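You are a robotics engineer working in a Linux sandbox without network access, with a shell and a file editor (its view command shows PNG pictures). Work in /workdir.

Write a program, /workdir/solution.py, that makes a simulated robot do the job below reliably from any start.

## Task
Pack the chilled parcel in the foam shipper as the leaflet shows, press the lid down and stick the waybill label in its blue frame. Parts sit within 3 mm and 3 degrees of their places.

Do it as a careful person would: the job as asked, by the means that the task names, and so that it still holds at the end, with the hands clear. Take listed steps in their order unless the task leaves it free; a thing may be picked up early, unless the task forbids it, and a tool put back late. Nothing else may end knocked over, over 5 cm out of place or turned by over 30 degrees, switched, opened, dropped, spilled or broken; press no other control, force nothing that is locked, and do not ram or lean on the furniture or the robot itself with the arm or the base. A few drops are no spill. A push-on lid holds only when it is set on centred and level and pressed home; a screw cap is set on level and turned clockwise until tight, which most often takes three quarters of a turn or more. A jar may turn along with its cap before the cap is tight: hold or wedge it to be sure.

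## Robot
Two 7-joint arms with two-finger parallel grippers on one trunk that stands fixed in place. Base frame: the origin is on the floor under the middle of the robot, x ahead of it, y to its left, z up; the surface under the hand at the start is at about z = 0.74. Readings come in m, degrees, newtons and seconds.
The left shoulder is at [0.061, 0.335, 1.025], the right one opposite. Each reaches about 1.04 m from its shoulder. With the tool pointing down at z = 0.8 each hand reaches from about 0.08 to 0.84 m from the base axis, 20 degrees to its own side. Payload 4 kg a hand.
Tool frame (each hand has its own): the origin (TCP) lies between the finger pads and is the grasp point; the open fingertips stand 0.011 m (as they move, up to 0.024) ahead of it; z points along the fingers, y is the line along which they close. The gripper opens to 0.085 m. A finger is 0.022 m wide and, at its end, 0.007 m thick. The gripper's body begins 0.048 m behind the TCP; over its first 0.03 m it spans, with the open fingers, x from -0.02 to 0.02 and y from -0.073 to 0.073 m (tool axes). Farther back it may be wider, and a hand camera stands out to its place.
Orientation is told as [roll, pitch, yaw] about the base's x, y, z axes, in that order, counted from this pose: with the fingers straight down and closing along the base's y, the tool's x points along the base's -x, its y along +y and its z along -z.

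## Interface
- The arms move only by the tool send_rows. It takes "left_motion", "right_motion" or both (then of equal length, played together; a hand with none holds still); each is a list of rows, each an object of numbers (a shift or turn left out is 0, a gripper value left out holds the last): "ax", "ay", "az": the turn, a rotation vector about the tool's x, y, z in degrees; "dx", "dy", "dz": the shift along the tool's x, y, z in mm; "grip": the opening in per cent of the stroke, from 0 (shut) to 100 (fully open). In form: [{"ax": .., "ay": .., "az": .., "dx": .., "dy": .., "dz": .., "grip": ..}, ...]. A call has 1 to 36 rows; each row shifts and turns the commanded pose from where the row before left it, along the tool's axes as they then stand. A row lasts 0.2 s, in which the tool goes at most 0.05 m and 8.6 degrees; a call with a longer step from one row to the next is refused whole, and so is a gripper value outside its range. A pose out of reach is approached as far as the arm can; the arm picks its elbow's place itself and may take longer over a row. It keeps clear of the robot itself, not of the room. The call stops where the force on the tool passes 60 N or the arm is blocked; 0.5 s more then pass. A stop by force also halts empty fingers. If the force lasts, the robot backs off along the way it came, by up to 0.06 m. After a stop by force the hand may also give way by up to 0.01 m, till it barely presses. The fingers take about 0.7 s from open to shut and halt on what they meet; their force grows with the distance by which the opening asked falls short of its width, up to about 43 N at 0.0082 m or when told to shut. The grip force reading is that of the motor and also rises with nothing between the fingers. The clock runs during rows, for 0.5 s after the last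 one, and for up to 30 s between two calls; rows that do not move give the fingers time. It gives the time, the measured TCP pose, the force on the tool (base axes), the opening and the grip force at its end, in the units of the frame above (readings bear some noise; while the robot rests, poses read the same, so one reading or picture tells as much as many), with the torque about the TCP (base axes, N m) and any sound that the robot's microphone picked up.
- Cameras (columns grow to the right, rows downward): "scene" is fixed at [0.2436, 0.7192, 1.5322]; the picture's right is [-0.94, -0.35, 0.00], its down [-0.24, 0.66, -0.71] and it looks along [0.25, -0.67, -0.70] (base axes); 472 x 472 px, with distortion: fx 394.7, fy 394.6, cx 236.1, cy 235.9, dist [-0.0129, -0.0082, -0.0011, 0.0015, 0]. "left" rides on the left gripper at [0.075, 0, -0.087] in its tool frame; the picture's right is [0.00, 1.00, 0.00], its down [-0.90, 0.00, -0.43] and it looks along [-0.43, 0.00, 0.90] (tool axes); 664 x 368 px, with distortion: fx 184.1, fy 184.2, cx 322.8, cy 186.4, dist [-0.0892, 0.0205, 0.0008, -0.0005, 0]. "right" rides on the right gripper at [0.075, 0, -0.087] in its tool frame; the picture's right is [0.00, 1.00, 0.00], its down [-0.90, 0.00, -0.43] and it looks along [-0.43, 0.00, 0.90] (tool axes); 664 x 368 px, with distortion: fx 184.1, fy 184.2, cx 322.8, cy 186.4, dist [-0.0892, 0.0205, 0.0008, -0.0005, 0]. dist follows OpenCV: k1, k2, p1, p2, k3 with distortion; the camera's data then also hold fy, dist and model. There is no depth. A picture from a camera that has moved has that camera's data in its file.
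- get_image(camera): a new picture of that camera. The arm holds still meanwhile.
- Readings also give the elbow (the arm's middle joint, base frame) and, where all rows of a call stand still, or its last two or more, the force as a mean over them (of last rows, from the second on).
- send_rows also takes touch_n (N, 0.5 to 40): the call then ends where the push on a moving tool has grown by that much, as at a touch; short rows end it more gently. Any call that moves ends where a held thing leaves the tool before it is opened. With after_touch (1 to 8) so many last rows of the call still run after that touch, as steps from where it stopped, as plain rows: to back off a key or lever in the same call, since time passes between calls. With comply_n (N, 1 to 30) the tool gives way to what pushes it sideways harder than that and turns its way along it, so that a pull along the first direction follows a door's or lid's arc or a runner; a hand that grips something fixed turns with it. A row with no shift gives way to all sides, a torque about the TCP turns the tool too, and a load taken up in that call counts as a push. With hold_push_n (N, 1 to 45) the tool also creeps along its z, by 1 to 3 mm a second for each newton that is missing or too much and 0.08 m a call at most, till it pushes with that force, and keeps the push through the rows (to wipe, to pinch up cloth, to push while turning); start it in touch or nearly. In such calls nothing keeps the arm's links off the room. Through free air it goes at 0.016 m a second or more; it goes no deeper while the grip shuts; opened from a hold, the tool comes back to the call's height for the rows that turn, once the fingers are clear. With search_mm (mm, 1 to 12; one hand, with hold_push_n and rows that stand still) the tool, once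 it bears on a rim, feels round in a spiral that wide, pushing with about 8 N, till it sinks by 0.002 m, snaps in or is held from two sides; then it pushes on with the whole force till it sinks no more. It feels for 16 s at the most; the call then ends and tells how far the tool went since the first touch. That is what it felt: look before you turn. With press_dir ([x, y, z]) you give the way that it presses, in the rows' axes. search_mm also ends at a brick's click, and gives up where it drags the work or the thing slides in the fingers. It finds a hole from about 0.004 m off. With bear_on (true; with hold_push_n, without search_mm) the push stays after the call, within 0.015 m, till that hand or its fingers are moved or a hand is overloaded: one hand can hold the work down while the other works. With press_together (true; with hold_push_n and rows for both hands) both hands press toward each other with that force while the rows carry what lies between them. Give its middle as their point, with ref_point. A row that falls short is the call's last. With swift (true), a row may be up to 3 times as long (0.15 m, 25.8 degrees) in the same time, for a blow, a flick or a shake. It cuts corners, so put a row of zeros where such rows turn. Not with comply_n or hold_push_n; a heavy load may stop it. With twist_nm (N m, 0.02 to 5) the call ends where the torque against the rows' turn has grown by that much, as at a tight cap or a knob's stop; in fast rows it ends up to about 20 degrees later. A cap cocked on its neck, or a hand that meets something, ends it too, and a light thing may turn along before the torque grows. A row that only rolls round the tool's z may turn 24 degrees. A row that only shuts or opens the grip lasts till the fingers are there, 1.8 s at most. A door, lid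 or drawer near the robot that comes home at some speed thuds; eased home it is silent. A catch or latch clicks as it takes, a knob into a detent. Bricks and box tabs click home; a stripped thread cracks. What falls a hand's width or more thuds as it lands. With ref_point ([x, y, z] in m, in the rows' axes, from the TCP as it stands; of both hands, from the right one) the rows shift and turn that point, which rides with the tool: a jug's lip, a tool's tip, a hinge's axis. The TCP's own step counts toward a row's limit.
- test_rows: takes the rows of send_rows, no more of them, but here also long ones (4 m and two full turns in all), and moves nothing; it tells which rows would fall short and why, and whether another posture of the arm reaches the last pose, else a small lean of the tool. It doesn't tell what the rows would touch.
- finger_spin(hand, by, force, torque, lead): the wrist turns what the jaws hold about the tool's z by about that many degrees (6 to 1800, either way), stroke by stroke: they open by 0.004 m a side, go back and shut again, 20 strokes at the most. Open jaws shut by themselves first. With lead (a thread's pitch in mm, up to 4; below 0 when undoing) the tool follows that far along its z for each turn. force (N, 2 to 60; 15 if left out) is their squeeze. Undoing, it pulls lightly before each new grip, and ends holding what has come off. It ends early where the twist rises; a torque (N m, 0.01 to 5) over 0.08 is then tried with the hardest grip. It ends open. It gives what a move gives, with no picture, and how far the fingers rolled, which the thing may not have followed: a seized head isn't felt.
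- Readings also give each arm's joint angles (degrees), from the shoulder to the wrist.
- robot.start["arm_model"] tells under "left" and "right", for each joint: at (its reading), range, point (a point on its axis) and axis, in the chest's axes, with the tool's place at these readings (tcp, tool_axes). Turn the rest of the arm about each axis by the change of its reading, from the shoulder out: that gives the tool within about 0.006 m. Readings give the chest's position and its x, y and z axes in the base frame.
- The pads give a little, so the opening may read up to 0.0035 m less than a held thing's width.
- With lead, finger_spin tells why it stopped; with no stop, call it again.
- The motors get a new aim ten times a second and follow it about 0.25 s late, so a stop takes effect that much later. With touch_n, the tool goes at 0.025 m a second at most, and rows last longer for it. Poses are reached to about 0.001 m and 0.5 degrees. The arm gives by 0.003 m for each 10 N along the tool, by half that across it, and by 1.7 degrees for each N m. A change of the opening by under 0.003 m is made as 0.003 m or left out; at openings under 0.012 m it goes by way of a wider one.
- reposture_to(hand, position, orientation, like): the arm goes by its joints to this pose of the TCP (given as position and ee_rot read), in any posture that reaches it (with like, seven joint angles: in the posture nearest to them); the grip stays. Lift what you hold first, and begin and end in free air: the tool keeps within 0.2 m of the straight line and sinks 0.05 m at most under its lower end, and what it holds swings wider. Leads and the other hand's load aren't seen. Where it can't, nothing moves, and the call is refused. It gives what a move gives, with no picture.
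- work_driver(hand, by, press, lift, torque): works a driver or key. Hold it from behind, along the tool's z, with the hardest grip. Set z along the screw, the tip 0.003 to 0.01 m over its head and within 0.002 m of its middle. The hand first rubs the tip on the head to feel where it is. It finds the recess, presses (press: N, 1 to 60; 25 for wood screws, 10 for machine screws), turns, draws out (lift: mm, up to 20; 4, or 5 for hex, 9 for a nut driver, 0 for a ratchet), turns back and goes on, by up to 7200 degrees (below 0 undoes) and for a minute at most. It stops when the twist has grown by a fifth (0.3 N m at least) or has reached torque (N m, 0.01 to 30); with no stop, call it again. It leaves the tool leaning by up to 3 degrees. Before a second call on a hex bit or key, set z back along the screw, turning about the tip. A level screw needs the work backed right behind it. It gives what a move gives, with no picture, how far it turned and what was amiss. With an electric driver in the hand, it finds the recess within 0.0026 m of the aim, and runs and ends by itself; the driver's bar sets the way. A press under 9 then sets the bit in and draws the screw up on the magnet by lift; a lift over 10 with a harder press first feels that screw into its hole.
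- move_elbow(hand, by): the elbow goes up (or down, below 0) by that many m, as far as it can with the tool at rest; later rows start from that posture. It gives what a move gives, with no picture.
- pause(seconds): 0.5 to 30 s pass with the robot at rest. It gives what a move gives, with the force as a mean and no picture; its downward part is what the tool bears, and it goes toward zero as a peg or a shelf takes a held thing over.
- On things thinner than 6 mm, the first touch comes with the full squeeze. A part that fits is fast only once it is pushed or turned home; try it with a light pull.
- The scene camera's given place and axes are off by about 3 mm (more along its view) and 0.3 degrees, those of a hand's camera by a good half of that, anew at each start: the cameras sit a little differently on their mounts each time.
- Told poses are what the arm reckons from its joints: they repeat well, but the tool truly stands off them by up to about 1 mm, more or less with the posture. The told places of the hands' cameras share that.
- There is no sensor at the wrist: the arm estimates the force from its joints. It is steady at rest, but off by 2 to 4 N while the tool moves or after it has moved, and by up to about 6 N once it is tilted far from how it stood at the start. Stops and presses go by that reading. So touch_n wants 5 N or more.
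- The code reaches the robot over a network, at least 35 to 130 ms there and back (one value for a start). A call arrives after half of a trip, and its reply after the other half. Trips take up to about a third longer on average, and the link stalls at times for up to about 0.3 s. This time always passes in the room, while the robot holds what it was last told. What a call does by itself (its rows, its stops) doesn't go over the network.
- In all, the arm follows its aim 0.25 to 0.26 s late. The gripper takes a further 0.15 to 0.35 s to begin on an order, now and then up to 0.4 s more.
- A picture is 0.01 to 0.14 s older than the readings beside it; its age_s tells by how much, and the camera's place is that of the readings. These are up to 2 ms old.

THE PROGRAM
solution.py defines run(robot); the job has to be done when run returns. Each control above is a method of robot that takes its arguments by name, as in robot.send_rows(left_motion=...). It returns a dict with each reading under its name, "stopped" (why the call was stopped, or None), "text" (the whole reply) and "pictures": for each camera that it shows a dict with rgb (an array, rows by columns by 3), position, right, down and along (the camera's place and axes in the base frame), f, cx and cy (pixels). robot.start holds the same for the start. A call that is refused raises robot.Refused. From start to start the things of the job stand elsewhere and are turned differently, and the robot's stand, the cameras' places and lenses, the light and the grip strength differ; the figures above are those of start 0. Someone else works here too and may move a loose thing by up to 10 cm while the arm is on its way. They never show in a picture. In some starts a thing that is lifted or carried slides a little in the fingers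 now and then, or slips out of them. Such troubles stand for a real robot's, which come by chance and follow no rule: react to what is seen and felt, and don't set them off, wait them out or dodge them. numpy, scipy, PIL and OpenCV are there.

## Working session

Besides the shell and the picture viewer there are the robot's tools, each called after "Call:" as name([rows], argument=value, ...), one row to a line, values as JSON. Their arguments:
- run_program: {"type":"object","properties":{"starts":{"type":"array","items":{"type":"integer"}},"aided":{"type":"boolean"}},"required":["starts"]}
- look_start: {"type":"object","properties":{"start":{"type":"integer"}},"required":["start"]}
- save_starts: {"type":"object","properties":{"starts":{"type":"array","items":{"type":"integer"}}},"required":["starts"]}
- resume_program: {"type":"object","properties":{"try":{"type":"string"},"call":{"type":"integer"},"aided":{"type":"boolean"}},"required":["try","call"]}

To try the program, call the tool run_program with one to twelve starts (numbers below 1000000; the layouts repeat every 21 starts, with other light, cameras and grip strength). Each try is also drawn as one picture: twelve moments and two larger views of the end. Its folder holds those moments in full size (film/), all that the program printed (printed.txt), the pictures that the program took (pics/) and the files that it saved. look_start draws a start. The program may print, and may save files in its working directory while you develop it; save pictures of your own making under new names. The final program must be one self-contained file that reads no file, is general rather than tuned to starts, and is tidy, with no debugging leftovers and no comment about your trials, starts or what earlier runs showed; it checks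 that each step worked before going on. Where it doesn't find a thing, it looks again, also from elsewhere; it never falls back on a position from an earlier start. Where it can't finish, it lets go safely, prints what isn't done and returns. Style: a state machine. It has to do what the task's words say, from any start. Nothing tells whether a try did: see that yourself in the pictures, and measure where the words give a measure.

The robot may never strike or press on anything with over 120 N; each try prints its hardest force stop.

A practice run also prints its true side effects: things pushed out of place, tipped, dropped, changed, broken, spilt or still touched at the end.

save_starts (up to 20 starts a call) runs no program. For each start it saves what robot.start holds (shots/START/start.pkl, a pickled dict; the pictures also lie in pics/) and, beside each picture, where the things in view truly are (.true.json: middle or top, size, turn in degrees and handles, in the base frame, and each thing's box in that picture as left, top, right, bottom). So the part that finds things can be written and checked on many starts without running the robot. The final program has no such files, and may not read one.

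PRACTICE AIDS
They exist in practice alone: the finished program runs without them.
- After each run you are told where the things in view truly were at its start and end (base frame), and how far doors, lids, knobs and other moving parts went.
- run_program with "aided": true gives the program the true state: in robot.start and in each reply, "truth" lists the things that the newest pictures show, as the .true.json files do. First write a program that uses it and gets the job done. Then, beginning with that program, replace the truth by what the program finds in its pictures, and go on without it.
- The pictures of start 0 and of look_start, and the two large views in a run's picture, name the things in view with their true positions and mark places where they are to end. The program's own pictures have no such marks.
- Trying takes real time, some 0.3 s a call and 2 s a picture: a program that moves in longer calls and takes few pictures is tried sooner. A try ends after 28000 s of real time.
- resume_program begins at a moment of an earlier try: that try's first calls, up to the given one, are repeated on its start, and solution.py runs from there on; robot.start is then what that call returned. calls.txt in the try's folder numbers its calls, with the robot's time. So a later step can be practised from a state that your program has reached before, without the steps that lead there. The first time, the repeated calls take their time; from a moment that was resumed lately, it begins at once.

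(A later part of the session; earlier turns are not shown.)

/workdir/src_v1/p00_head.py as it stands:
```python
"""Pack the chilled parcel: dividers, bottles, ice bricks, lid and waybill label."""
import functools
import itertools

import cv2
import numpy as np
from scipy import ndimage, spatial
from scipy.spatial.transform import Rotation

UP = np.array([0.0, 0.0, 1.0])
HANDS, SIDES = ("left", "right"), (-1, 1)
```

```bash
cd /workdir && wc -l src/*.py && cat src/p00_head.py src/p05_const.py src/p10_geom.py src/p20_kin.py src/p25_hand.py
```

```text
   15 src/p00_head.py
   12 src/p05_const.py
   92 src/p10_geom.py
   73 src/p20_kin.py
   45 src/p25_hand.py
  117 src/p30_view.py
  197 src/p35_fit.py
  137 src/p40_kinds.py
   84 src/p45_room.py
  234 src/p50_arm.py
  173 src/p60_plan.py
  140 src/p65_label.py
   83 src/p68_find.py
  477 src/p70_job.py
 1879 total
"""Pack the chilled parcel: dividers, bottles, ice bricks, lid and waybill label."""
import contextlib
import copy
import functools
import itertools
import operator

import cv2
import numpy as np
from scipy import ndimage, optimize, spatial
from scipy.spatial.transform import Rotation

UP = np.array([0.0, 0.0, 1.0])
HANDS, SIDES = ("left", "right"), (-1, 1)
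first = operator.itemgetter(0)
# Sizes in metres. A thing's origin is the middle of its underside, its x its long level axis.
TABLE = 0.740
SHIPPER_HALF = (0.1365, 0.078)          # outside of the shipper and of the lid
CAVITY_HALF = (0.119, 0.0605)
CROSS_WALL = 0.093                      # the walls between the bottles' bay and the brick pockets
FLOOR, WALL_TOP, LEDGE, LIP, CAPS = 0.015, 0.042, 0.054, 0.063, 0.093
LID_TOP, HANDLE_TOP = 0.0555, 0.074
HANDLE_AT, HANDLE_HALF = 0.101, (0.011, 0.035)
FRAME_HALF, FRAME_LINE = (0.0745, 0.0555), 0.004
LABEL_HALF, LABEL_LEVEL = (0.065, 0.046), 0.0755
RACK_HALF, RACK_TOP, RACK_SLOTS = (0.099, 0.058), 0.005, (-0.026, 0.012, 0.050)
FULL_OPENING = 0.085


# ---------------------------------------------------------------- geometry

def unit(v):
    v = np.asarray(v, float)
    return v / np.linalg.norm(v, axis=-1, keepdims=True)


def turn(axis, degrees):
    """Rotation matrix of a turn about an axis."""
    return Rotation.from_rotvec(unit(axis) * degrees, degrees=True).as_matrix()


def turn_vector(R):
    """Rotation vector of a matrix, in degrees."""
    return Rotation.from_matrix(R).as_rotvec(degrees=True)


def heading(degrees):
    return np.array([np.cos(np.radians(degrees)), np.sin(np.radians(degrees)), 0.0])


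def bearing(v):
    return float(np.degrees(np.arctan2(v[1], v[0])))


def wrap(degrees, period=360.0):
    return (degrees + period / 2) % period - period / 2


class Pose:
    """A rigid frame: its origin p and its axes, the columns of R."""

    def __init__(self, p=(0, 0, 0), R=None):
        self.p = np.array(p, float)
        self.R = np.eye(3) if R is None else np.array(R, float)

    @staticmethod
    def flat(x, y, z, yaw):
        return Pose((x, y, z), turn(UP, yaw))

    def __matmul__(self, other):
        return Pose(self.p + self.R @ other.p, self.R @ other.R)

    def inv(self):
        return Pose(-self.R.T @ self.p, self.R.T)

    def at(self, points):
        """Own coordinates to outer ones."""
        return np.asarray(points, float) @ self.R.T + self.p

    def local(self, points):
        """Outer coordinates to own ones."""
        return (np.asarray(points, float) - self.p) @ self.R

    def moved(self, shift):
        return Pose(self.p + shift, self.R)

    def raised(self, height):
        return self.moved(UP * height)

    def at_height(self, z):
        return self.raised(z - self.p[2])

    def nudged(self, step):
        """Shifted by step[:3] and turned by step[3:] (radians) about its origin, in outer axes."""
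        return Pose(self.p + step[:3], Rotation.from_rotvec(step[3:6]).as_matrix() @ self.R)

    def angle_to(self, other):
        return float(np.linalg.norm(turn_vector(self.R.T @ other.R)))

    @property
    def yaw(self):
        return bearing(self.R[:, 0])

    @property
    def tilt(self):
        return float(np.degrees(np.arccos(np.clip(self.R[2, 2], -1, 1))))


def apart(a, b):
    """The level distance between two poses."""
    return float(np.hypot(*(a.p - b.p)[:2]))


def hand_axes(camera_side, pitch=0.0, lean=0.0):
    """Tool axes: fingers down with the camera toward the bearing camera_side, then swung toward the
    camera's side by pitch (about the closing line) and toward the tool's y by lean."""
    x = heading(camera_side)
    R = np.column_stack([x, np.cross(-UP, x), -UP])
    return R @ turn((0, 1, 0), pitch) @ turn((-1, 0, 0), lean)


# ---------------------------------------------------------------- arm kinematics

def spin_z(a):
    c, s, o = np.cos(a), np.sin(a), np.zeros_like(a)
    return np.stack([c, -s, o, s, c, o, o, o, o + 1], -1).reshape(a.shape + (3, 3))


def spin_y(a):
    c, s, o = np.cos(a), np.sin(a), np.zeros_like(a)
    return np.stack([c, o, s, o, o + 1, o, -s, o, c], -1).reshape(a.shape + (3, 3))


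class Kinematics:
    """A shoulder-elbow-wrist model of one arm, taken from the arm model that the robot tells."""

    SWIVELS = np.radians(np.arange(-80.0, 81.0, 8.0))

    def __init__(self, model, chest):
        self.model, self.chest = model, chest
        self.limits = np.array(model["range"], float)
        tool, points, axes = self.forward(np.zeros(7))
        self.shoulder = np.array([points[0][0], points[0][1], points[1][2]])
        self.upper = points[3][2] - points[1][2]
        self.fore = points[5][2] - points[3][2]
        self.hand = tool.p[2] - points[5][2]
        self.signs = np.sign(axes[:, 1] + axes[:, 2])
        self.flange = tool.R
        self.outward = np.sign(self.shoulder[1])

    def forward(self, q):
        """The tool's pose, and each joint's point and axis, at these joint angles."""
        m, link, points, axes = self.model, self.chest, [], []
        for point, axis, zero, angle in zip(m["point"], m["axis"], m["at"], q):
            points.append(link.at(point))
            axes.append(link.R @ unit(axis))
            R = turn(axis, angle - zero)
            link = link @ Pose(np.array(point) - R @ point, R)
        return link @ Pose(m["tcp"], np.array(m["tool_axes"]).T), np.array(points), np.array(axes)

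    def wrist(self, pose):
        """Where the wrist is for a tool pose, counted from the shoulder."""
        return pose.p - self.hand * pose.R[:, 2] - self.shoulder

    def posture(self, pose, longest=0.722):
        """The easiest joint angles for a pose and their cost, or (None, inf) if it is out of reach."""
        wrist = self.wrist(pose)
        d = np.linalg.norm(wrist)
        if not 0.275 < d < longest:
            return None, np.inf
        n = wrist / d
        top = unit(UP - n * n[2])
        side = np.cross(top, n) * self.outward
        along = (d * d + self.upper ** 2 - self.fore ** 2) / (2 * d)
        swivel = self.SWIVELS[:, None]
        elbow = n * along + np.sqrt(self.upper ** 2 - along ** 2) * (top * np.cos(swivel) + side * np.sin(swivel))
        a1, a2 = np.arctan2(elbow[:, 1], elbow[:, 0]), np.arccos(elbow[:, 2] / self.upper)
        R = spin_z(a1) @ spin_y(a2)
        fore = np.einsum("nji,nj->ni", R, (wrist - elbow) / self.fore)
        a3, a4 = np.arctan2(fore[:, 1], fore[:, 0]), np.arccos(np.clip(fore[:, 2], -1, 1))
        W = (R @ spin_z(a3) @ spin_y(a4)).transpose(0, 2, 1) @ pose.R @ self.flange.T
        a5, a6 = np.arctan2(W[:, 1, 2], W[:, 0, 2]), np.arccos(np.clip(W[:, 2, 2], -1, 1))
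        a7 = np.arctan2(W[:, 2, 1], -W[:, 2, 0])
        both = [(a1, a2, a3, a4, a5, a6, a7), (a1, a2, a3, a4, a5 + np.pi, -a6, a7 + np.pi)]
        q = wrap(np.degrees(np.vstack([np.stack(a, 1) for a in both]))) * self.signs
        room = np.minimum(q - self.limits[:, 0], self.limits[:, 1] - q)
        cost = (np.tile((np.degrees(self.SWIVELS) - 12) / 40, 2) ** 2 + (q[:, 4] / 100) ** 4 + (q[:, 6] / 140) ** 4
                + (np.clip(20 - np.abs(q[:, 5]), 0, None) / 20) ** 2
                + (np.clip(20 - room, 0, None) ** 2).sum(1) / 150 + (max(d - 0.68, 0) / 0.03) ** 2)
        cost[room.min(1) < 5] = np.inf
        best = int(np.argmin(cost))
        return (q[best], float(cost[best])) if np.isfinite(cost[best]) else (None, np.inf)


# ---------------------------------------------------------------- the hand's shape

def box_corners(x, y, z):
    return np.array([(a, b, c) for a in x for b in y for c in z], float)


def circle(radius, z, count=28):
    return np.array([radius * heading(360 * (k + 0.5) / count) + z * UP for k in range(count)])


def tip_ahead(opening):
    """How far the fingertips stand ahead of the TCP: they swing forward as they shut."""
    return np.sqrt(0.05715 ** 2 - (opening / 2 - 0.005) ** 2) - 0.0325


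def fingertips(spot, axes):
    """The tool's pose at which the shut fingertips, pitched or not, just touch a level face at this spot."""
    return Pose(spot - tip_ahead(0) * axes[:, 2] + 0.011 * np.sign(round(axes[2, 0], 2)) * axes[:, 0], axes)


def finger_sections(opening):
    """Cross sections of one finger from its tip back to the palm, each as four corners in tool axes."""
    y, tip = opening / 2, tip_ahead(opening)
    rows = [(tip, y, y + 0.007, 0.011), (tip - 0.019, y, y + 0.010, 0.011), (tip - 0.036, y, y + 0.016, 0.014),
            (tip - 0.050, 0.6 * y, y + 0.030, 0.020), (-0.062, 0.0, 0.054 + 0.45 * y, 0.020),
            (-0.085, 0.0, 0.054 + 0.45 * y, 0.020)]
    return [box_corners((-x, x), (inner, outer), (z,)) for z, inner, outer, x in rows]


@functools.lru_cache(maxsize=None)
def hand_points(opening):
    """Points over the fingers, palm, wrist and camera in tool axes, for checking the room around them."""
    s = finger_sections(opening)
    finger = np.vstack([a + (b - a) * t for a, b in zip(s, s[1:]) for t in (0, 0.33, 0.67)] + s[-1:])
    finger = np.vstack([finger, finger * [0, 1, 1]])
    return np.vstack([finger, finger * [1, -1, 1]]
                     + [circle(r, -z, 12) for z, r in ((0.085, 0.038), (0.12, 0.044), (0.17, 0.047),
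                                                       (0.22, 0.047), (0.27, 0.047), (0.32, 0.05))]
                     + [box_corners((0.058,), (-0.02, 0.02), (-0.092,)),
                        box_corners((0.092,), (-0.02, 0.02), (-0.076,)),
                        box_corners((0.106,), (-0.02, 0.02), (-0.105,)),
                        box_corners((0.085,), (-0.046, 0, 0.046), (-0.150, -0.185)),
                        box_corners((-0.062,), (-0.025, 0.025), (-0.090, -0.135))])
```

```bash
cd /workdir && cat src/p30_view.py src/p35_fit.py src/p40_kinds.py
```

```text
# ---------------------------------------------------------------- pictures

def ramp(value, low, high):
    return np.clip((value - low) / (high - low), 0, 1)


def excess(a, b):
    return (a - b) / (a + b + 8)


# Picture planes in which edges are looked for, and masks that tell how much a pixel is of a colour.
PLANES = {
    "light": lambda r, g, b: 0.45 * r + 0.4 * g + 0.15 * b,
    "red": lambda r, g, b: r - g,
    "yellow": lambda r, g, b: g - b,
    "blue": lambda r, g, b: b - r,
    "brown": lambda r, g, b: r - b,
    "card": lambda r, g, b: 50 * PLANES["is brown"](r, g, b),
    "is white": lambda r, g, b: ramp(np.minimum(r, b), 105, 140),
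    "is paper": lambda r, g, b: ramp(cv2.dilate(np.minimum(r, b), np.ones((2, 2))), 125, 175),
    "is cream": lambda r, g, b: ramp(excess(r, b), -0.02, 0.0) * ramp(g, 80, 100),
    "is red": lambda r, g, b: ramp(excess(r, g), 0.2, 0.3),
    "is yellow": lambda r, g, b: ramp(excess(np.minimum(r, g), b), 0.3, 0.42),
    "is blue": lambda r, g, b: ramp(excess(b, r), 0.21, 0.3),
    "is ink": lambda r, g, b: ramp(b - r - cv2.medianBlur(b - r, 5), 2, 14),
    "is brown": lambda r, g, b: (ramp(excess(r, b), 0.06, 0.14) * ramp(excess(r, g), 0.03, 0.07)
                                 * ramp(excess(r, g), 0.32, 0.24) * ramp(excess(g, b), 0.48, 0.38)),
}
TABLE_COLOUR = np.array([91.0, 108.0, 120.0])


class View:
    """One picture with its camera. `mount` corrects the camera's told place, in the camera's own axes;
    `gain` evens out its colours; `clear` marks the pixels that show the room."""

    def __init__(self, picture, mount=None, gain=1.0):
        self.rgb = (np.asarray(picture["rgb"]) * gain).astype(np.float32)
        axes = np.column_stack([picture["right"], picture["down"], picture["along"]])
        self.told = Pose(picture["position"], Rotation.from_matrix(axes).as_matrix())
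        self.camera = self.told @ (mount or Pose())
        self.focal = np.array([picture["f"], picture.get("fy", picture["f"])])
        self.centre = np.array([picture["cx"], picture["cy"]])
        self.dist = np.asarray(picture.get("dist", np.zeros(5)), float)
        self.clear = np.zeros(self.rgb.shape[:2], np.float32)
        self.clear[2:-2, 2:-2] = 1
        self.planes = {}

    def pixels(self, q):
        """Pixels of points in the camera's axes; those behind it land far outside the picture."""
        ahead = q[..., 2] > 0.01
        xy = np.clip(q[..., :2] / np.where(ahead, q[..., 2], 1.0)[..., None], -5, 5)
        x, y = xy[..., 0], xy[..., 1]
        k1, k2, p1, p2, k3 = self.dist
        r = x * x + y * y
        g = 1 + r * (k1 + r * (k2 + r * k3))
        bent = np.stack([x * g + 2 * p1 * x * y + p2 * (r + 2 * x * x),
                         y * g + 2 * p2 * x * y + p1 * (r + 2 * y * y)], -1)
        return np.where((ahead & (r < 6))[..., None], bent * self.focal + self.centre, -1000.0)

    def project(self, points):
        return self.pixels(self.camera.local(points))

    def hide(self, points, margin=3):
        """Marks the picture of the convex body round these points as not clear."""
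        share = np.linspace(0, 1, 4)[:, None, None, None]
        uv = self.project((points[:, None] * share + points[None] * (1 - share)).reshape(-1, 3))
        uv = uv[uv[:, 0] > -999]
        if len(uv) > 2:
            hull = cv2.convexHull(np.round(uv).astype(np.int32))
            cv2.fillConvexPoly(self.clear, hull, 0)
            cv2.polylines(self.clear, [hull], True, 0, 2 * margin)

    def without(self, bodies):
        """This view with several bodies hidden."""
        view = copy.copy(self)
        view.clear = self.clear.copy()
        for points in bodies:
            view.hide(points, 1)
        return view

    def hide_fingers(self, tool, opening):
        sections = finger_sections(opening)
        for a, b in zip(sections, sections[1:]):
            for side in (1, -1):
                self.hide(tool.at(np.vstack([a, b]) * [1, side, 1]))
        self.hide(tool.at(box_corners((-0.02, 0.02), (-0.02, 0.02), (-0.085, -0.050))))

    def hide_hand(self, tool, opening):
        """Marks the picture of the other hand as not clear."""
        self.hide_fingers(tool, opening)
        points = hand_points(FULL_OPENING)
        self.hide(tool.at(points[points[:, 2] < -0.07]))

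    def plane(self, name):
        if name not in self.planes:
            self.planes[name] = np.ascontiguousarray(PLANES[name](*cv2.split(self.rgb)), np.float32)
        return self.planes[name]

    @staticmethod
    def sample(image, uv):
        uv = np.asarray(uv, np.float32)
        if uv.ndim == 3:
            return cv2.remap(image, uv, None, cv2.INTER_LINEAR)
        return cv2.remap(image, uv[None], None, cv2.INTER_LINEAR)[0]

    def sees(self, points):
        return self.sample(self.clear, self.project(points)) > 0.99

    def table_colours(self):
        """The colours of the pixels that look like the bare table."""
        x, y = np.meshgrid(np.arange(0.28, 0.8, 0.012), np.arange(-0.5, 0.45, 0.012))
        points = np.column_stack([x.ravel(), y.ravel(), np.full(x.size, TABLE)])
        colours = self.sample(self.rgb, self.project(points))[self.sees(points)]
        blueness = excess(colours[:, 2], colours[:, 0])
        return colours[(blueness > 0.03) & (blueness < 0.26) & (colours[:, 1] > 1.05 * colours[:, 0])]


# ---------------------------------------------------------------- fitting shapes to pictures

class Edges:
    """Points on a thing's edges, in its own axes, each with the edge's direction and the side on which
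    the picture plane is brighter."""

    def __init__(self, plane, points, along, bright, least=3.0):
        self.plane, self.points, self.along, self.bright, self.least = plane, points, along, bright, least

    def only(self, keep):
        return Edges(self.plane, self.points[keep], self.along[keep], self.bright[keep], self.least)


def rectangle(plane, half, z, bright_inside=True, pitch=0.006, trim=0.004):
    """The edges of a level rectangle."""
    points, along, inward = [], [], []
    for axis in (0, 1):
        run = np.linspace(trim - half[axis], half[axis] - trim, max(3, int(2 * half[axis] / pitch)))
        t, n = np.eye(3)[axis], np.eye(3)[1 - axis]
        for sign in (-1, 1):
            points.append(run[:, None] * t + sign * half[1 - axis] * n + z * UP)
            along.append(np.tile(t, (len(run), 1)))
            inward.append(np.tile(-sign * n, (len(run), 1)))
    return Edges(plane, np.vstack(points), np.vstack(along), np.vstack(inward) * (1 if bright_inside else -1))


def silhouette(plane, pieces, eye, pitch=0.003):
    """The outline, seen from `eye`, of convex pieces that are brighter than what lies behind them."""
    ahead = unit(np.vstack(pieces).mean(0) - eye)
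    across = np.linalg.svd(ahead[None])[2][1:]

    def flat(points):
        return (100 * (points - eye) @ across.T / np.maximum((points - eye) @ ahead, 1e-3)[:, None]).astype(np.float32)

    rings = [piece[cv2.convexHull(flat(piece), returnPoints=False)[:, 0]] for piece in pieces]
    points, along, bright = [], [], []
    for ring, piece in zip(rings, pieces):
        others = [flat(other) for other in rings if other is not ring]
        for a, b in zip(ring, np.roll(ring, -1, 0)):
            count = max(1, round(np.linalg.norm(b - a) / pitch))
            run = a + (b - a) * ((np.arange(count) + 0.5) / count)[:, None]
            for point, (u, v) in zip(run, flat(run).tolist()):
                if all(cv2.pointPolygonTest(other, (u, v), True) < -0.3 for other in others):
                    points.append(point)
                    along.append(b - a)
                    bright.append(piece.mean(0) - point)
    points, along, bright = (np.reshape(v, (-1, 3)) for v in (points, along, bright))
    return Edges(plane, points, unit(along), unit(bright), least=6.0)


class Trace:
    """Where a picture shows a thing's edges: each point's step, looked for within `reach` pixels across it."""

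    def __init__(self, view, edges, pose, reach):
        self.view, self.looked = view, 0
        self.points, self.uv, self.normal = np.zeros((0, 3)), np.zeros((0, 2)), np.zeros((0, 2))
        if len(edges.points):
            edges = edges.only(view.sees(pose.at(edges.points)))
        if len(edges.points):
            self.measure(edges, pose, reach)

    def measure(self, edges, pose, reach):
        view, world = self.view, pose.at(edges.points)
        uv = view.project(world)
        along = unit(view.project(world + 1e-4 * edges.along @ pose.R.T) - uv + 1e-9)
        normal = along[:, ::-1] * [1, -1]
        side = ((view.project(world + 1e-4 * edges.bright @ pose.R.T) - uv) * normal).sum(1)
        normal *= np.where(side < 0, -1, 1)[:, None]
        steps = np.arange(-reach - 1.5, reach + 1.51, 0.5)
        line = uv[:, None] + steps[:, None] * normal[:, None]
        profile = sum(view.sample(view.plane(edges.plane), line + k * along[:, None]) for k in (-0.7, 0, 0.7)) / 3
        slope = (profile[:, 4:] + profile[:, 3:-1] - profile[:, 1:-3] - profile[:, :-4]) / 3
        clear = view.sample(view.clear, line[:, 3:-3]) > 0.99
        steps, rows = steps[3:-3], np.arange(len(uv))
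        peaks = slope[:, 1:-1] * (clear & (slope[:, 1:-1] >= slope[:, :-2]) & (slope[:, 1:-1] > slope[:, 2:]))
        best = np.argmax(peaks * np.exp(-0.5 * (steps / reach) ** 2), 1)
        before, at, after = (slope[rows, best + k] for k in range(3))
        offset = steps[best] + 0.25 * np.clip((after - before) / np.maximum(2 * at - before - after, 1e-6), -1, 1)
        found = peaks[rows, best] > edges.least
        self.looked = len(uv)
        self.points, self.uv, self.normal = edges.points[found], (uv + offset[:, None] * normal)[found], normal[found]

    def misses(self, pose, camera=None):
        seen = self.view.pixels((camera or self.view.camera).local(pose.at(self.points)))
        return ((seen - self.uv) * self.normal).sum(1)


def traces(shape, pose, views, reach):
    found = [Trace(view, edges, pose, reach) for view in views for edges in shape(pose.local(view.camera.p))]
    return [t for t in found if t.looked]


def solve(misses, start, scale, rounds=3):
    """Robust least squares. `misses(x)` is in pixels; x counts in expected spreads, which hold it near 0."""
    x = np.array(start, float)
    for _ in range(rounds):
        r = misses(x)
        J = np.column_stack([(misses(x + 1e-3 * e) - r) / 1e-3 for e in np.eye(len(x))])
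        w = 1 / (1 + (r / scale) ** 2) ** 2
        x -= np.linalg.solve(J.T @ (J * w[:, None]) + np.eye(len(x)), J.T @ (w * r) + x)
    return x


def freedoms(*ways):
    """The ways in which a fit may move a thing: ("shift", direction, metres) or ("turn", axis, degrees)."""
    return np.array([np.r_[unit(v) * size, 0, 0, 0] if way == "shift" else np.r_[0, 0, 0, unit(v) * np.radians(size)]
                     for way, v, size in ways])


ON_LEVEL = freedoms(("shift", (1, 0, 0), 0.01), ("shift", (0, 1, 0), 0.01), ("turn", UP, 8))
ANYHOW = freedoms(("shift", (1, 0, 0), 0.005), ("shift", (0, 1, 0), 0.005), ("shift", UP, 0.008),
                  ("turn", UP, 3), ("turn", (1, 0, 0), 3), ("turn", (0, 1, 0), 3))


class Fit:
    """A shape fitted to pictures: its pose, how many edge points could be seen and the share that agree."""

    def __init__(self, shape, guess, views, free=ON_LEVEL, reaches=(5, 3, 2)):
        x, self.pose, found = np.zeros(len(free)), guess, []
        for reach in reaches:
            found = traces(shape, self.pose, views, reach)
            if not found:
                break
            x = solve(lambda x: np.concatenate([t.misses(guess.nudged(x @ free)) for t in found]), x, reach / 2.5)
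            self.pose = guess.nudged(x @ free)
        self.seen = sum(t.looked for t in found)
        self.share = sum(int((np.abs(t.misses(self.pose)) < 1.0).sum()) for t in found) / max(self.seen, 1)

    def good(self, share=0.55, seen=20):
        return self.share >= share and self.seen >= seen


def calibrate(views, shape, guess, mount):
    """Finds a hand camera's mount error from its pictures of a level thing. Gives it and the thing's pose."""
    spread = np.array([0.002, 0.002, 0.002, 0.004, 0.004, 0.004])
    x = np.r_[np.r_[mount.p, np.radians(turn_vector(mount.R))] / spread, np.zeros(3)]

    def unpack(x):
        return Pose().nudged(x[:6] * spread), guess.nudged(x[6:] @ ON_LEVEL)

    def misses(x):
        mount, pose = unpack(x)
        return np.concatenate([np.zeros(0)] + [t.misses(pose, t.view.told @ mount) for t in found])

    for reach in (8, 6, 4, 2, 2):
        mount, pose = unpack(x)
        for view in views:
            view.camera = view.told @ mount
        found = traces(shape, pose, views, reach)
        x = solve(misses, x, reach / 3)
    return unpack(x)


class Layer:
    """A level cut through a thing, for the search: a rounded rectangle with a band that shows the mask's
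    colour and a band that doesn't. Bands count from the outline outward."""

    def __init__(self, mask, z, half, radius=0.0, shows=(-1, -0.001), lacks=(0.003, 0.010), centre=0.0):
        self.mask, self.z, self.half, self.radius = mask, z, np.array(half), radius
        self.shows, self.lacks, self.centre = shows, lacks, centre

    def kernel(self, yaw, cell):
        n = int((np.hypot(*self.half) + abs(self.centre) + 0.014) / cell)
        fine = (np.arange(-3 * n - 1, 3 * n + 2) * cell / 3).astype(np.float32)
        c, s = np.float32(heading(yaw)[:2])
        a = np.abs(fine[:, None] * c + fine * s - np.float32(self.centre)) - np.float32(self.half[0] - self.radius)
        b = np.abs(fine * c - fine[:, None] * s) - np.float32(self.half[1] - self.radius)
        d = np.hypot(np.maximum(a, 0), np.maximum(b, 0)) + np.minimum(np.maximum(a, b), 0) - self.radius
        shows, lacks = ((d > low) & (d < high) for low, high in (self.shows, self.lacks))
        kernel = (shows / shows.sum() - lacks / lacks.sum()).astype(np.float32)
        return 9 * cv2.resize(kernel, (2 * n + 1, 2 * n + 1), interpolation=cv2.INTER_AREA)


def search(layers, yaws, views, area, base, cell, count):
    """The likeliest places of a thing that stands on the level `base` within the area (x0, x1, y0, y1)."""
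    rim = max(np.hypot(*layer.half) for layer in layers)
    xs, ys = np.arange(area[0] - rim, area[1] + rim, cell), np.arange(area[2] - rim, area[3] + rim, cell)
    grid = np.stack(np.meshgrid(xs, ys, [0.0], indexing="ij"), -1)[:, :, 0]
    maps = []
    for layer in layers:
        points = grid + UP * (base + layer.z)
        total, weight = np.zeros(grid.shape[:2], np.float32), np.full(grid.shape[:2], 0.01, np.float32)
        for view in views:
            uv, rays = view.project(points), view.camera.p - points
            w = view.sample(view.clear, uv) * rays[..., 2] / np.linalg.norm(rays, axis=-1) ** 2
            total += w * view.sample(view.plane(layer.mask), uv)
            weight += w
        maps.append(total / weight)
    scores = np.array([sum(cv2.filter2D(level, -1, layer.kernel(yaw, cell), borderType=cv2.BORDER_CONSTANT)
                           for layer, level in zip(layers, maps)) for yaw in yaws]) / len(layers)
    best, which = scores.max(0), scores.argmax(0)
    inside = (grid[..., 0] >= area[0]) & (grid[..., 0] <= area[1]) & (grid[..., 1] >= area[2]) & (grid[..., 1] <= area[3])
    peaks = np.argwhere((best == ndimage.maximum_filter(best, int(0.03 / cell))) & (best > 0.15) & inside)
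    peaks = sorted(peaks.tolist(), key=lambda ij: -best[ij[0], ij[1]])[:count]
    return [(Pose.flat(xs[i], ys[j], base, yaws[which[i, j]]), float(best[i, j])) for i, j in peaks]


# ---------------------------------------------------------------- the things of the job

def slab(half, bottom, top):
    return box_corners((-half[0], half[0]), (-half[1], half[1]), (bottom, top))


def facing(edges, eye, least):
    """Keeps the edges from whose dark side the eye looks, by at least the slope `least`."""
    rays = eye - edges.points
    return edges.only(-(rays * edges.bright).sum(1) > least * rays[:, 2])


class Body:
    """An upright box in a thing's axes, with its upright edges rounded by `radius`."""

    def __init__(self, half, bottom, top, centre=(0, 0), radius=0.0):
        self.centre = np.array([*centre, (bottom + top) / 2])
        self.half, self.radius = np.array([*half, (top - bottom) / 2]), radius
        if radius:
            self.corners = np.vstack([circle(radius, bottom, 12), circle(radius, top, 12)])
        else:
            self.corners = slab(half, bottom, top) + [*centre, 0]

    def distance(self, points):
        q = np.abs(points - self.centre) - self.half + [self.radius, self.radius, 0]
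        side = np.hypot(*np.maximum(q[:, :2], 0).T) + np.minimum(q[:, :2].max(1), 0) - self.radius
        return np.hypot(np.maximum(side, 0), np.maximum(q[:, 2], 0)) + np.minimum(np.maximum(side, q[:, 2]), 0)


class Kind:
    """What a kind of thing measures and looks like. `shape(eye)` gives the edges to fit, `layers` the cuts
    to search with, `period` the turn after which it looks the same (None: any)."""

    def __init__(self, name, bodies, shape, layers=(), period=180, base=TABLE):
        self.name, self.bodies, self.shape = name, bodies, shape
        self.layers, self.period, self.base = layers, period, base
        self.corners = np.vstack([body.corners for body in bodies])
        self.size = np.hypot(*self.corners[:, :2].T).max()
        self.height = self.corners[:, 2].max()

    def top_shape(self, eye):
        """The edges that still show once the thing is packed."""
        return [edges.only(edges.points[:, 2] > 0.033) for edges in self.shape(eye)]

    def outline(self, eye):
        """The edges of a divider that hangs free."""
        return [silhouette("card", [self.corners], eye)]

    def spot(self, views, area, count, base=None):
        """Rough poses of such things in the area, each with a score."""
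        large = self.size > 0.05
        yaws = np.arange(0, self.period, 4 if large else 10) if self.period else [0.0]
        return search(self.layers, yaws, views, area, base or self.base, 0.004 if large else 0.003, count)

    def find(self, views, area, count=1, guesses=(), base=None):
        """Up to `count` fits of such things standing in the area, the best first."""
        fits = [(Fit(self.shape, pose, views, reaches=(8, 4, 2, 2)), 0.6) for pose in guesses]
        for pose, score in self.spot(views, area, count + 3, base):
            # A single picture places a thing poorly along the line of sight.
            sight = unit((pose.p - views[0].camera.p) * [1, 1, 0])
            fits += [(Fit(self.shape, pose.moved(sight * shift), views, reaches=(8, 4, 2, 2)), score)
                     for shift in ((0, -0.012, 0.012) if len(views) == 1 else (0,))]
        found = []
        for fit, _ in sorted(fits, key=lambda pair: -pair[0].share - pair[1]):
            if fit.good(0.45) and all(np.linalg.norm(fit.pose.p - other.pose.p) > 0.025 for other in found):
                found.append(fit)
        return found[:count]


SHIPPER_OUTSIDE = rectangle("light", SHIPPER_HALF, LEDGE)
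SHIPPER_INSIDE = rectangle("light", CAVITY_HALF, LIP, bright_inside=False)
LABEL_EDGES = rectangle("light", LABEL_HALF, 0.0, pitch=0.004)
RACK_EDGES = rectangle("brown", RACK_HALF, RACK_TOP)
BOTTLE_PIECES = [np.vstack([circle(0.0175, 0.078), circle(0.0175, 0.058)]),
                 np.vstack([circle(0.017, 0.058), circle(0.026, 0.045), circle(0.026, 0.034)])]
BRICK_PIECES = [np.vstack([slab((0.0272, 0.0093), 0.0025, 0.0655), slab((0.0247, 0.0068), 0, 0.068)])]


def shipper_shape(eye):
    return [facing(SHIPPER_OUTSIDE, eye, -1.0), facing(SHIPPER_INSIDE, eye, 0.15)]


def rack_shape(eye):
    return [facing(RACK_EDGES, eye, -0.3)]


def bottle_kind(name, colour):
    bodies = [Body((r, r), bottom, top, radius=r)
              for r, bottom, top in ((0.026, 0, 0.047), (0.0215, 0.047, 0.053), (0.0175, 0.053, 0.078))]
    layers = [Layer("is " + colour, z, (r, r), r) for z, r in ((0.077, 0.0175), (0.042, 0.026))]
    return Kind(name, bodies, lambda eye: [silhouette(colour, BOTTLE_PIECES, eye)], layers, None)


def divider_kind(name, length):
    half = (length / 2, 0.0015)
    top = rectangle("brown", half, 0.044, pitch=0.004, trim=0.001)
    return Kind(name, [Body(half, 0, 0.044)], lambda eye: [top])


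def frame_lines(z, width=1.0, pitch=0.006):
    """The outer and inner edges of the lid's blue frame."""
    return [rectangle("blue", np.add(FRAME_HALF, side * FRAME_LINE / 2) * (1, width), z, side > 0, pitch, 0.007) for side in SIDES]


def lid_kind(width):
    """The lid, squeezed to this share of its width."""
    half, frame, handle = (np.multiply(half, (1, width)) for half in (SHIPPER_HALF, FRAME_HALF, HANDLE_HALF))
    edges = [rectangle("light", half, LID_TOP)] + frame_lines(LID_TOP, width)
    bodies = [Body(half, 0, LID_TOP)] + [Body(handle, LID_TOP, HANDLE_TOP, (s * HANDLE_AT, 0)) for s in SIDES]
    return Kind("lid", bodies, lambda eye: edges,
                [Layer("is white", LID_TOP, half, shows=(-0.03, -0.002)),
                 Layer("is ink", LID_TOP, frame, shows=(-0.002, 0.002), lacks=(0.006, 0.012))])


WALL = 0.0175 / 2
SHIPPER = Kind("shipper",
               [Body(SHIPPER_HALF, 0, FLOOR)]
               + [Body((SHIPPER_HALF[0], WALL), 0, LIP, (0, s * (CAVITY_HALF[1] + WALL))) for s in SIDES]
               + [Body((WALL, SHIPPER_HALF[1]), 0, LIP, (s * (CAVITY_HALF[0] + WALL), 0)) for s in SIDES]
               + [Body((0.0035, CAVITY_HALF[1]), 0, WALL_TOP, (s * CROSS_WALL, 0)) for s in SIDES],
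               shipper_shape,
               [Layer("is white", LEDGE, SHIPPER_HALF, shows=(-0.015, -0.002)),
                Layer("is white", LIP, CAVITY_HALF, shows=(0.001, 0.008), lacks=(-0.010, -0.002))])
LID, SQUEEZED_LID = lid_kind(1.0), lid_kind(0.6)
LABEL = Kind("waybill label", [Body(LABEL_HALF, 0, 0.0005)], lambda eye: [LABEL_EDGES],
             [Layer("is paper", 0.0, LABEL_HALF, shows=(-0.012, -0.001))], base=TABLE + LABEL_LEVEL)
RACK = Kind("divider rack", [Body(RACK_HALF, 0, 0.013)], rack_shape,
            [Layer("is brown", RACK_TOP, RACK_HALF, shows=(-0.03, -0.002))])
CHILLI = bottle_kind("chilli sauce bottle", "red")
HONEY = bottle_kind("honey bottle", "yellow")
BRICK = Kind("ice brick", [Body((0.0275, 0.0095), 0, 0.068)],
             lambda eye: [silhouette("blue", BRICK_PIECES, eye, 0.002)],
             [Layer("is blue", z, (0.0275, 0.0095)) for z in (0.066, 0.035, 0.003)])
LONG_DIVIDER = divider_kind("long divider", 0.179)
SHORT_DIVIDER = divider_kind("short divider", 0.118)
```

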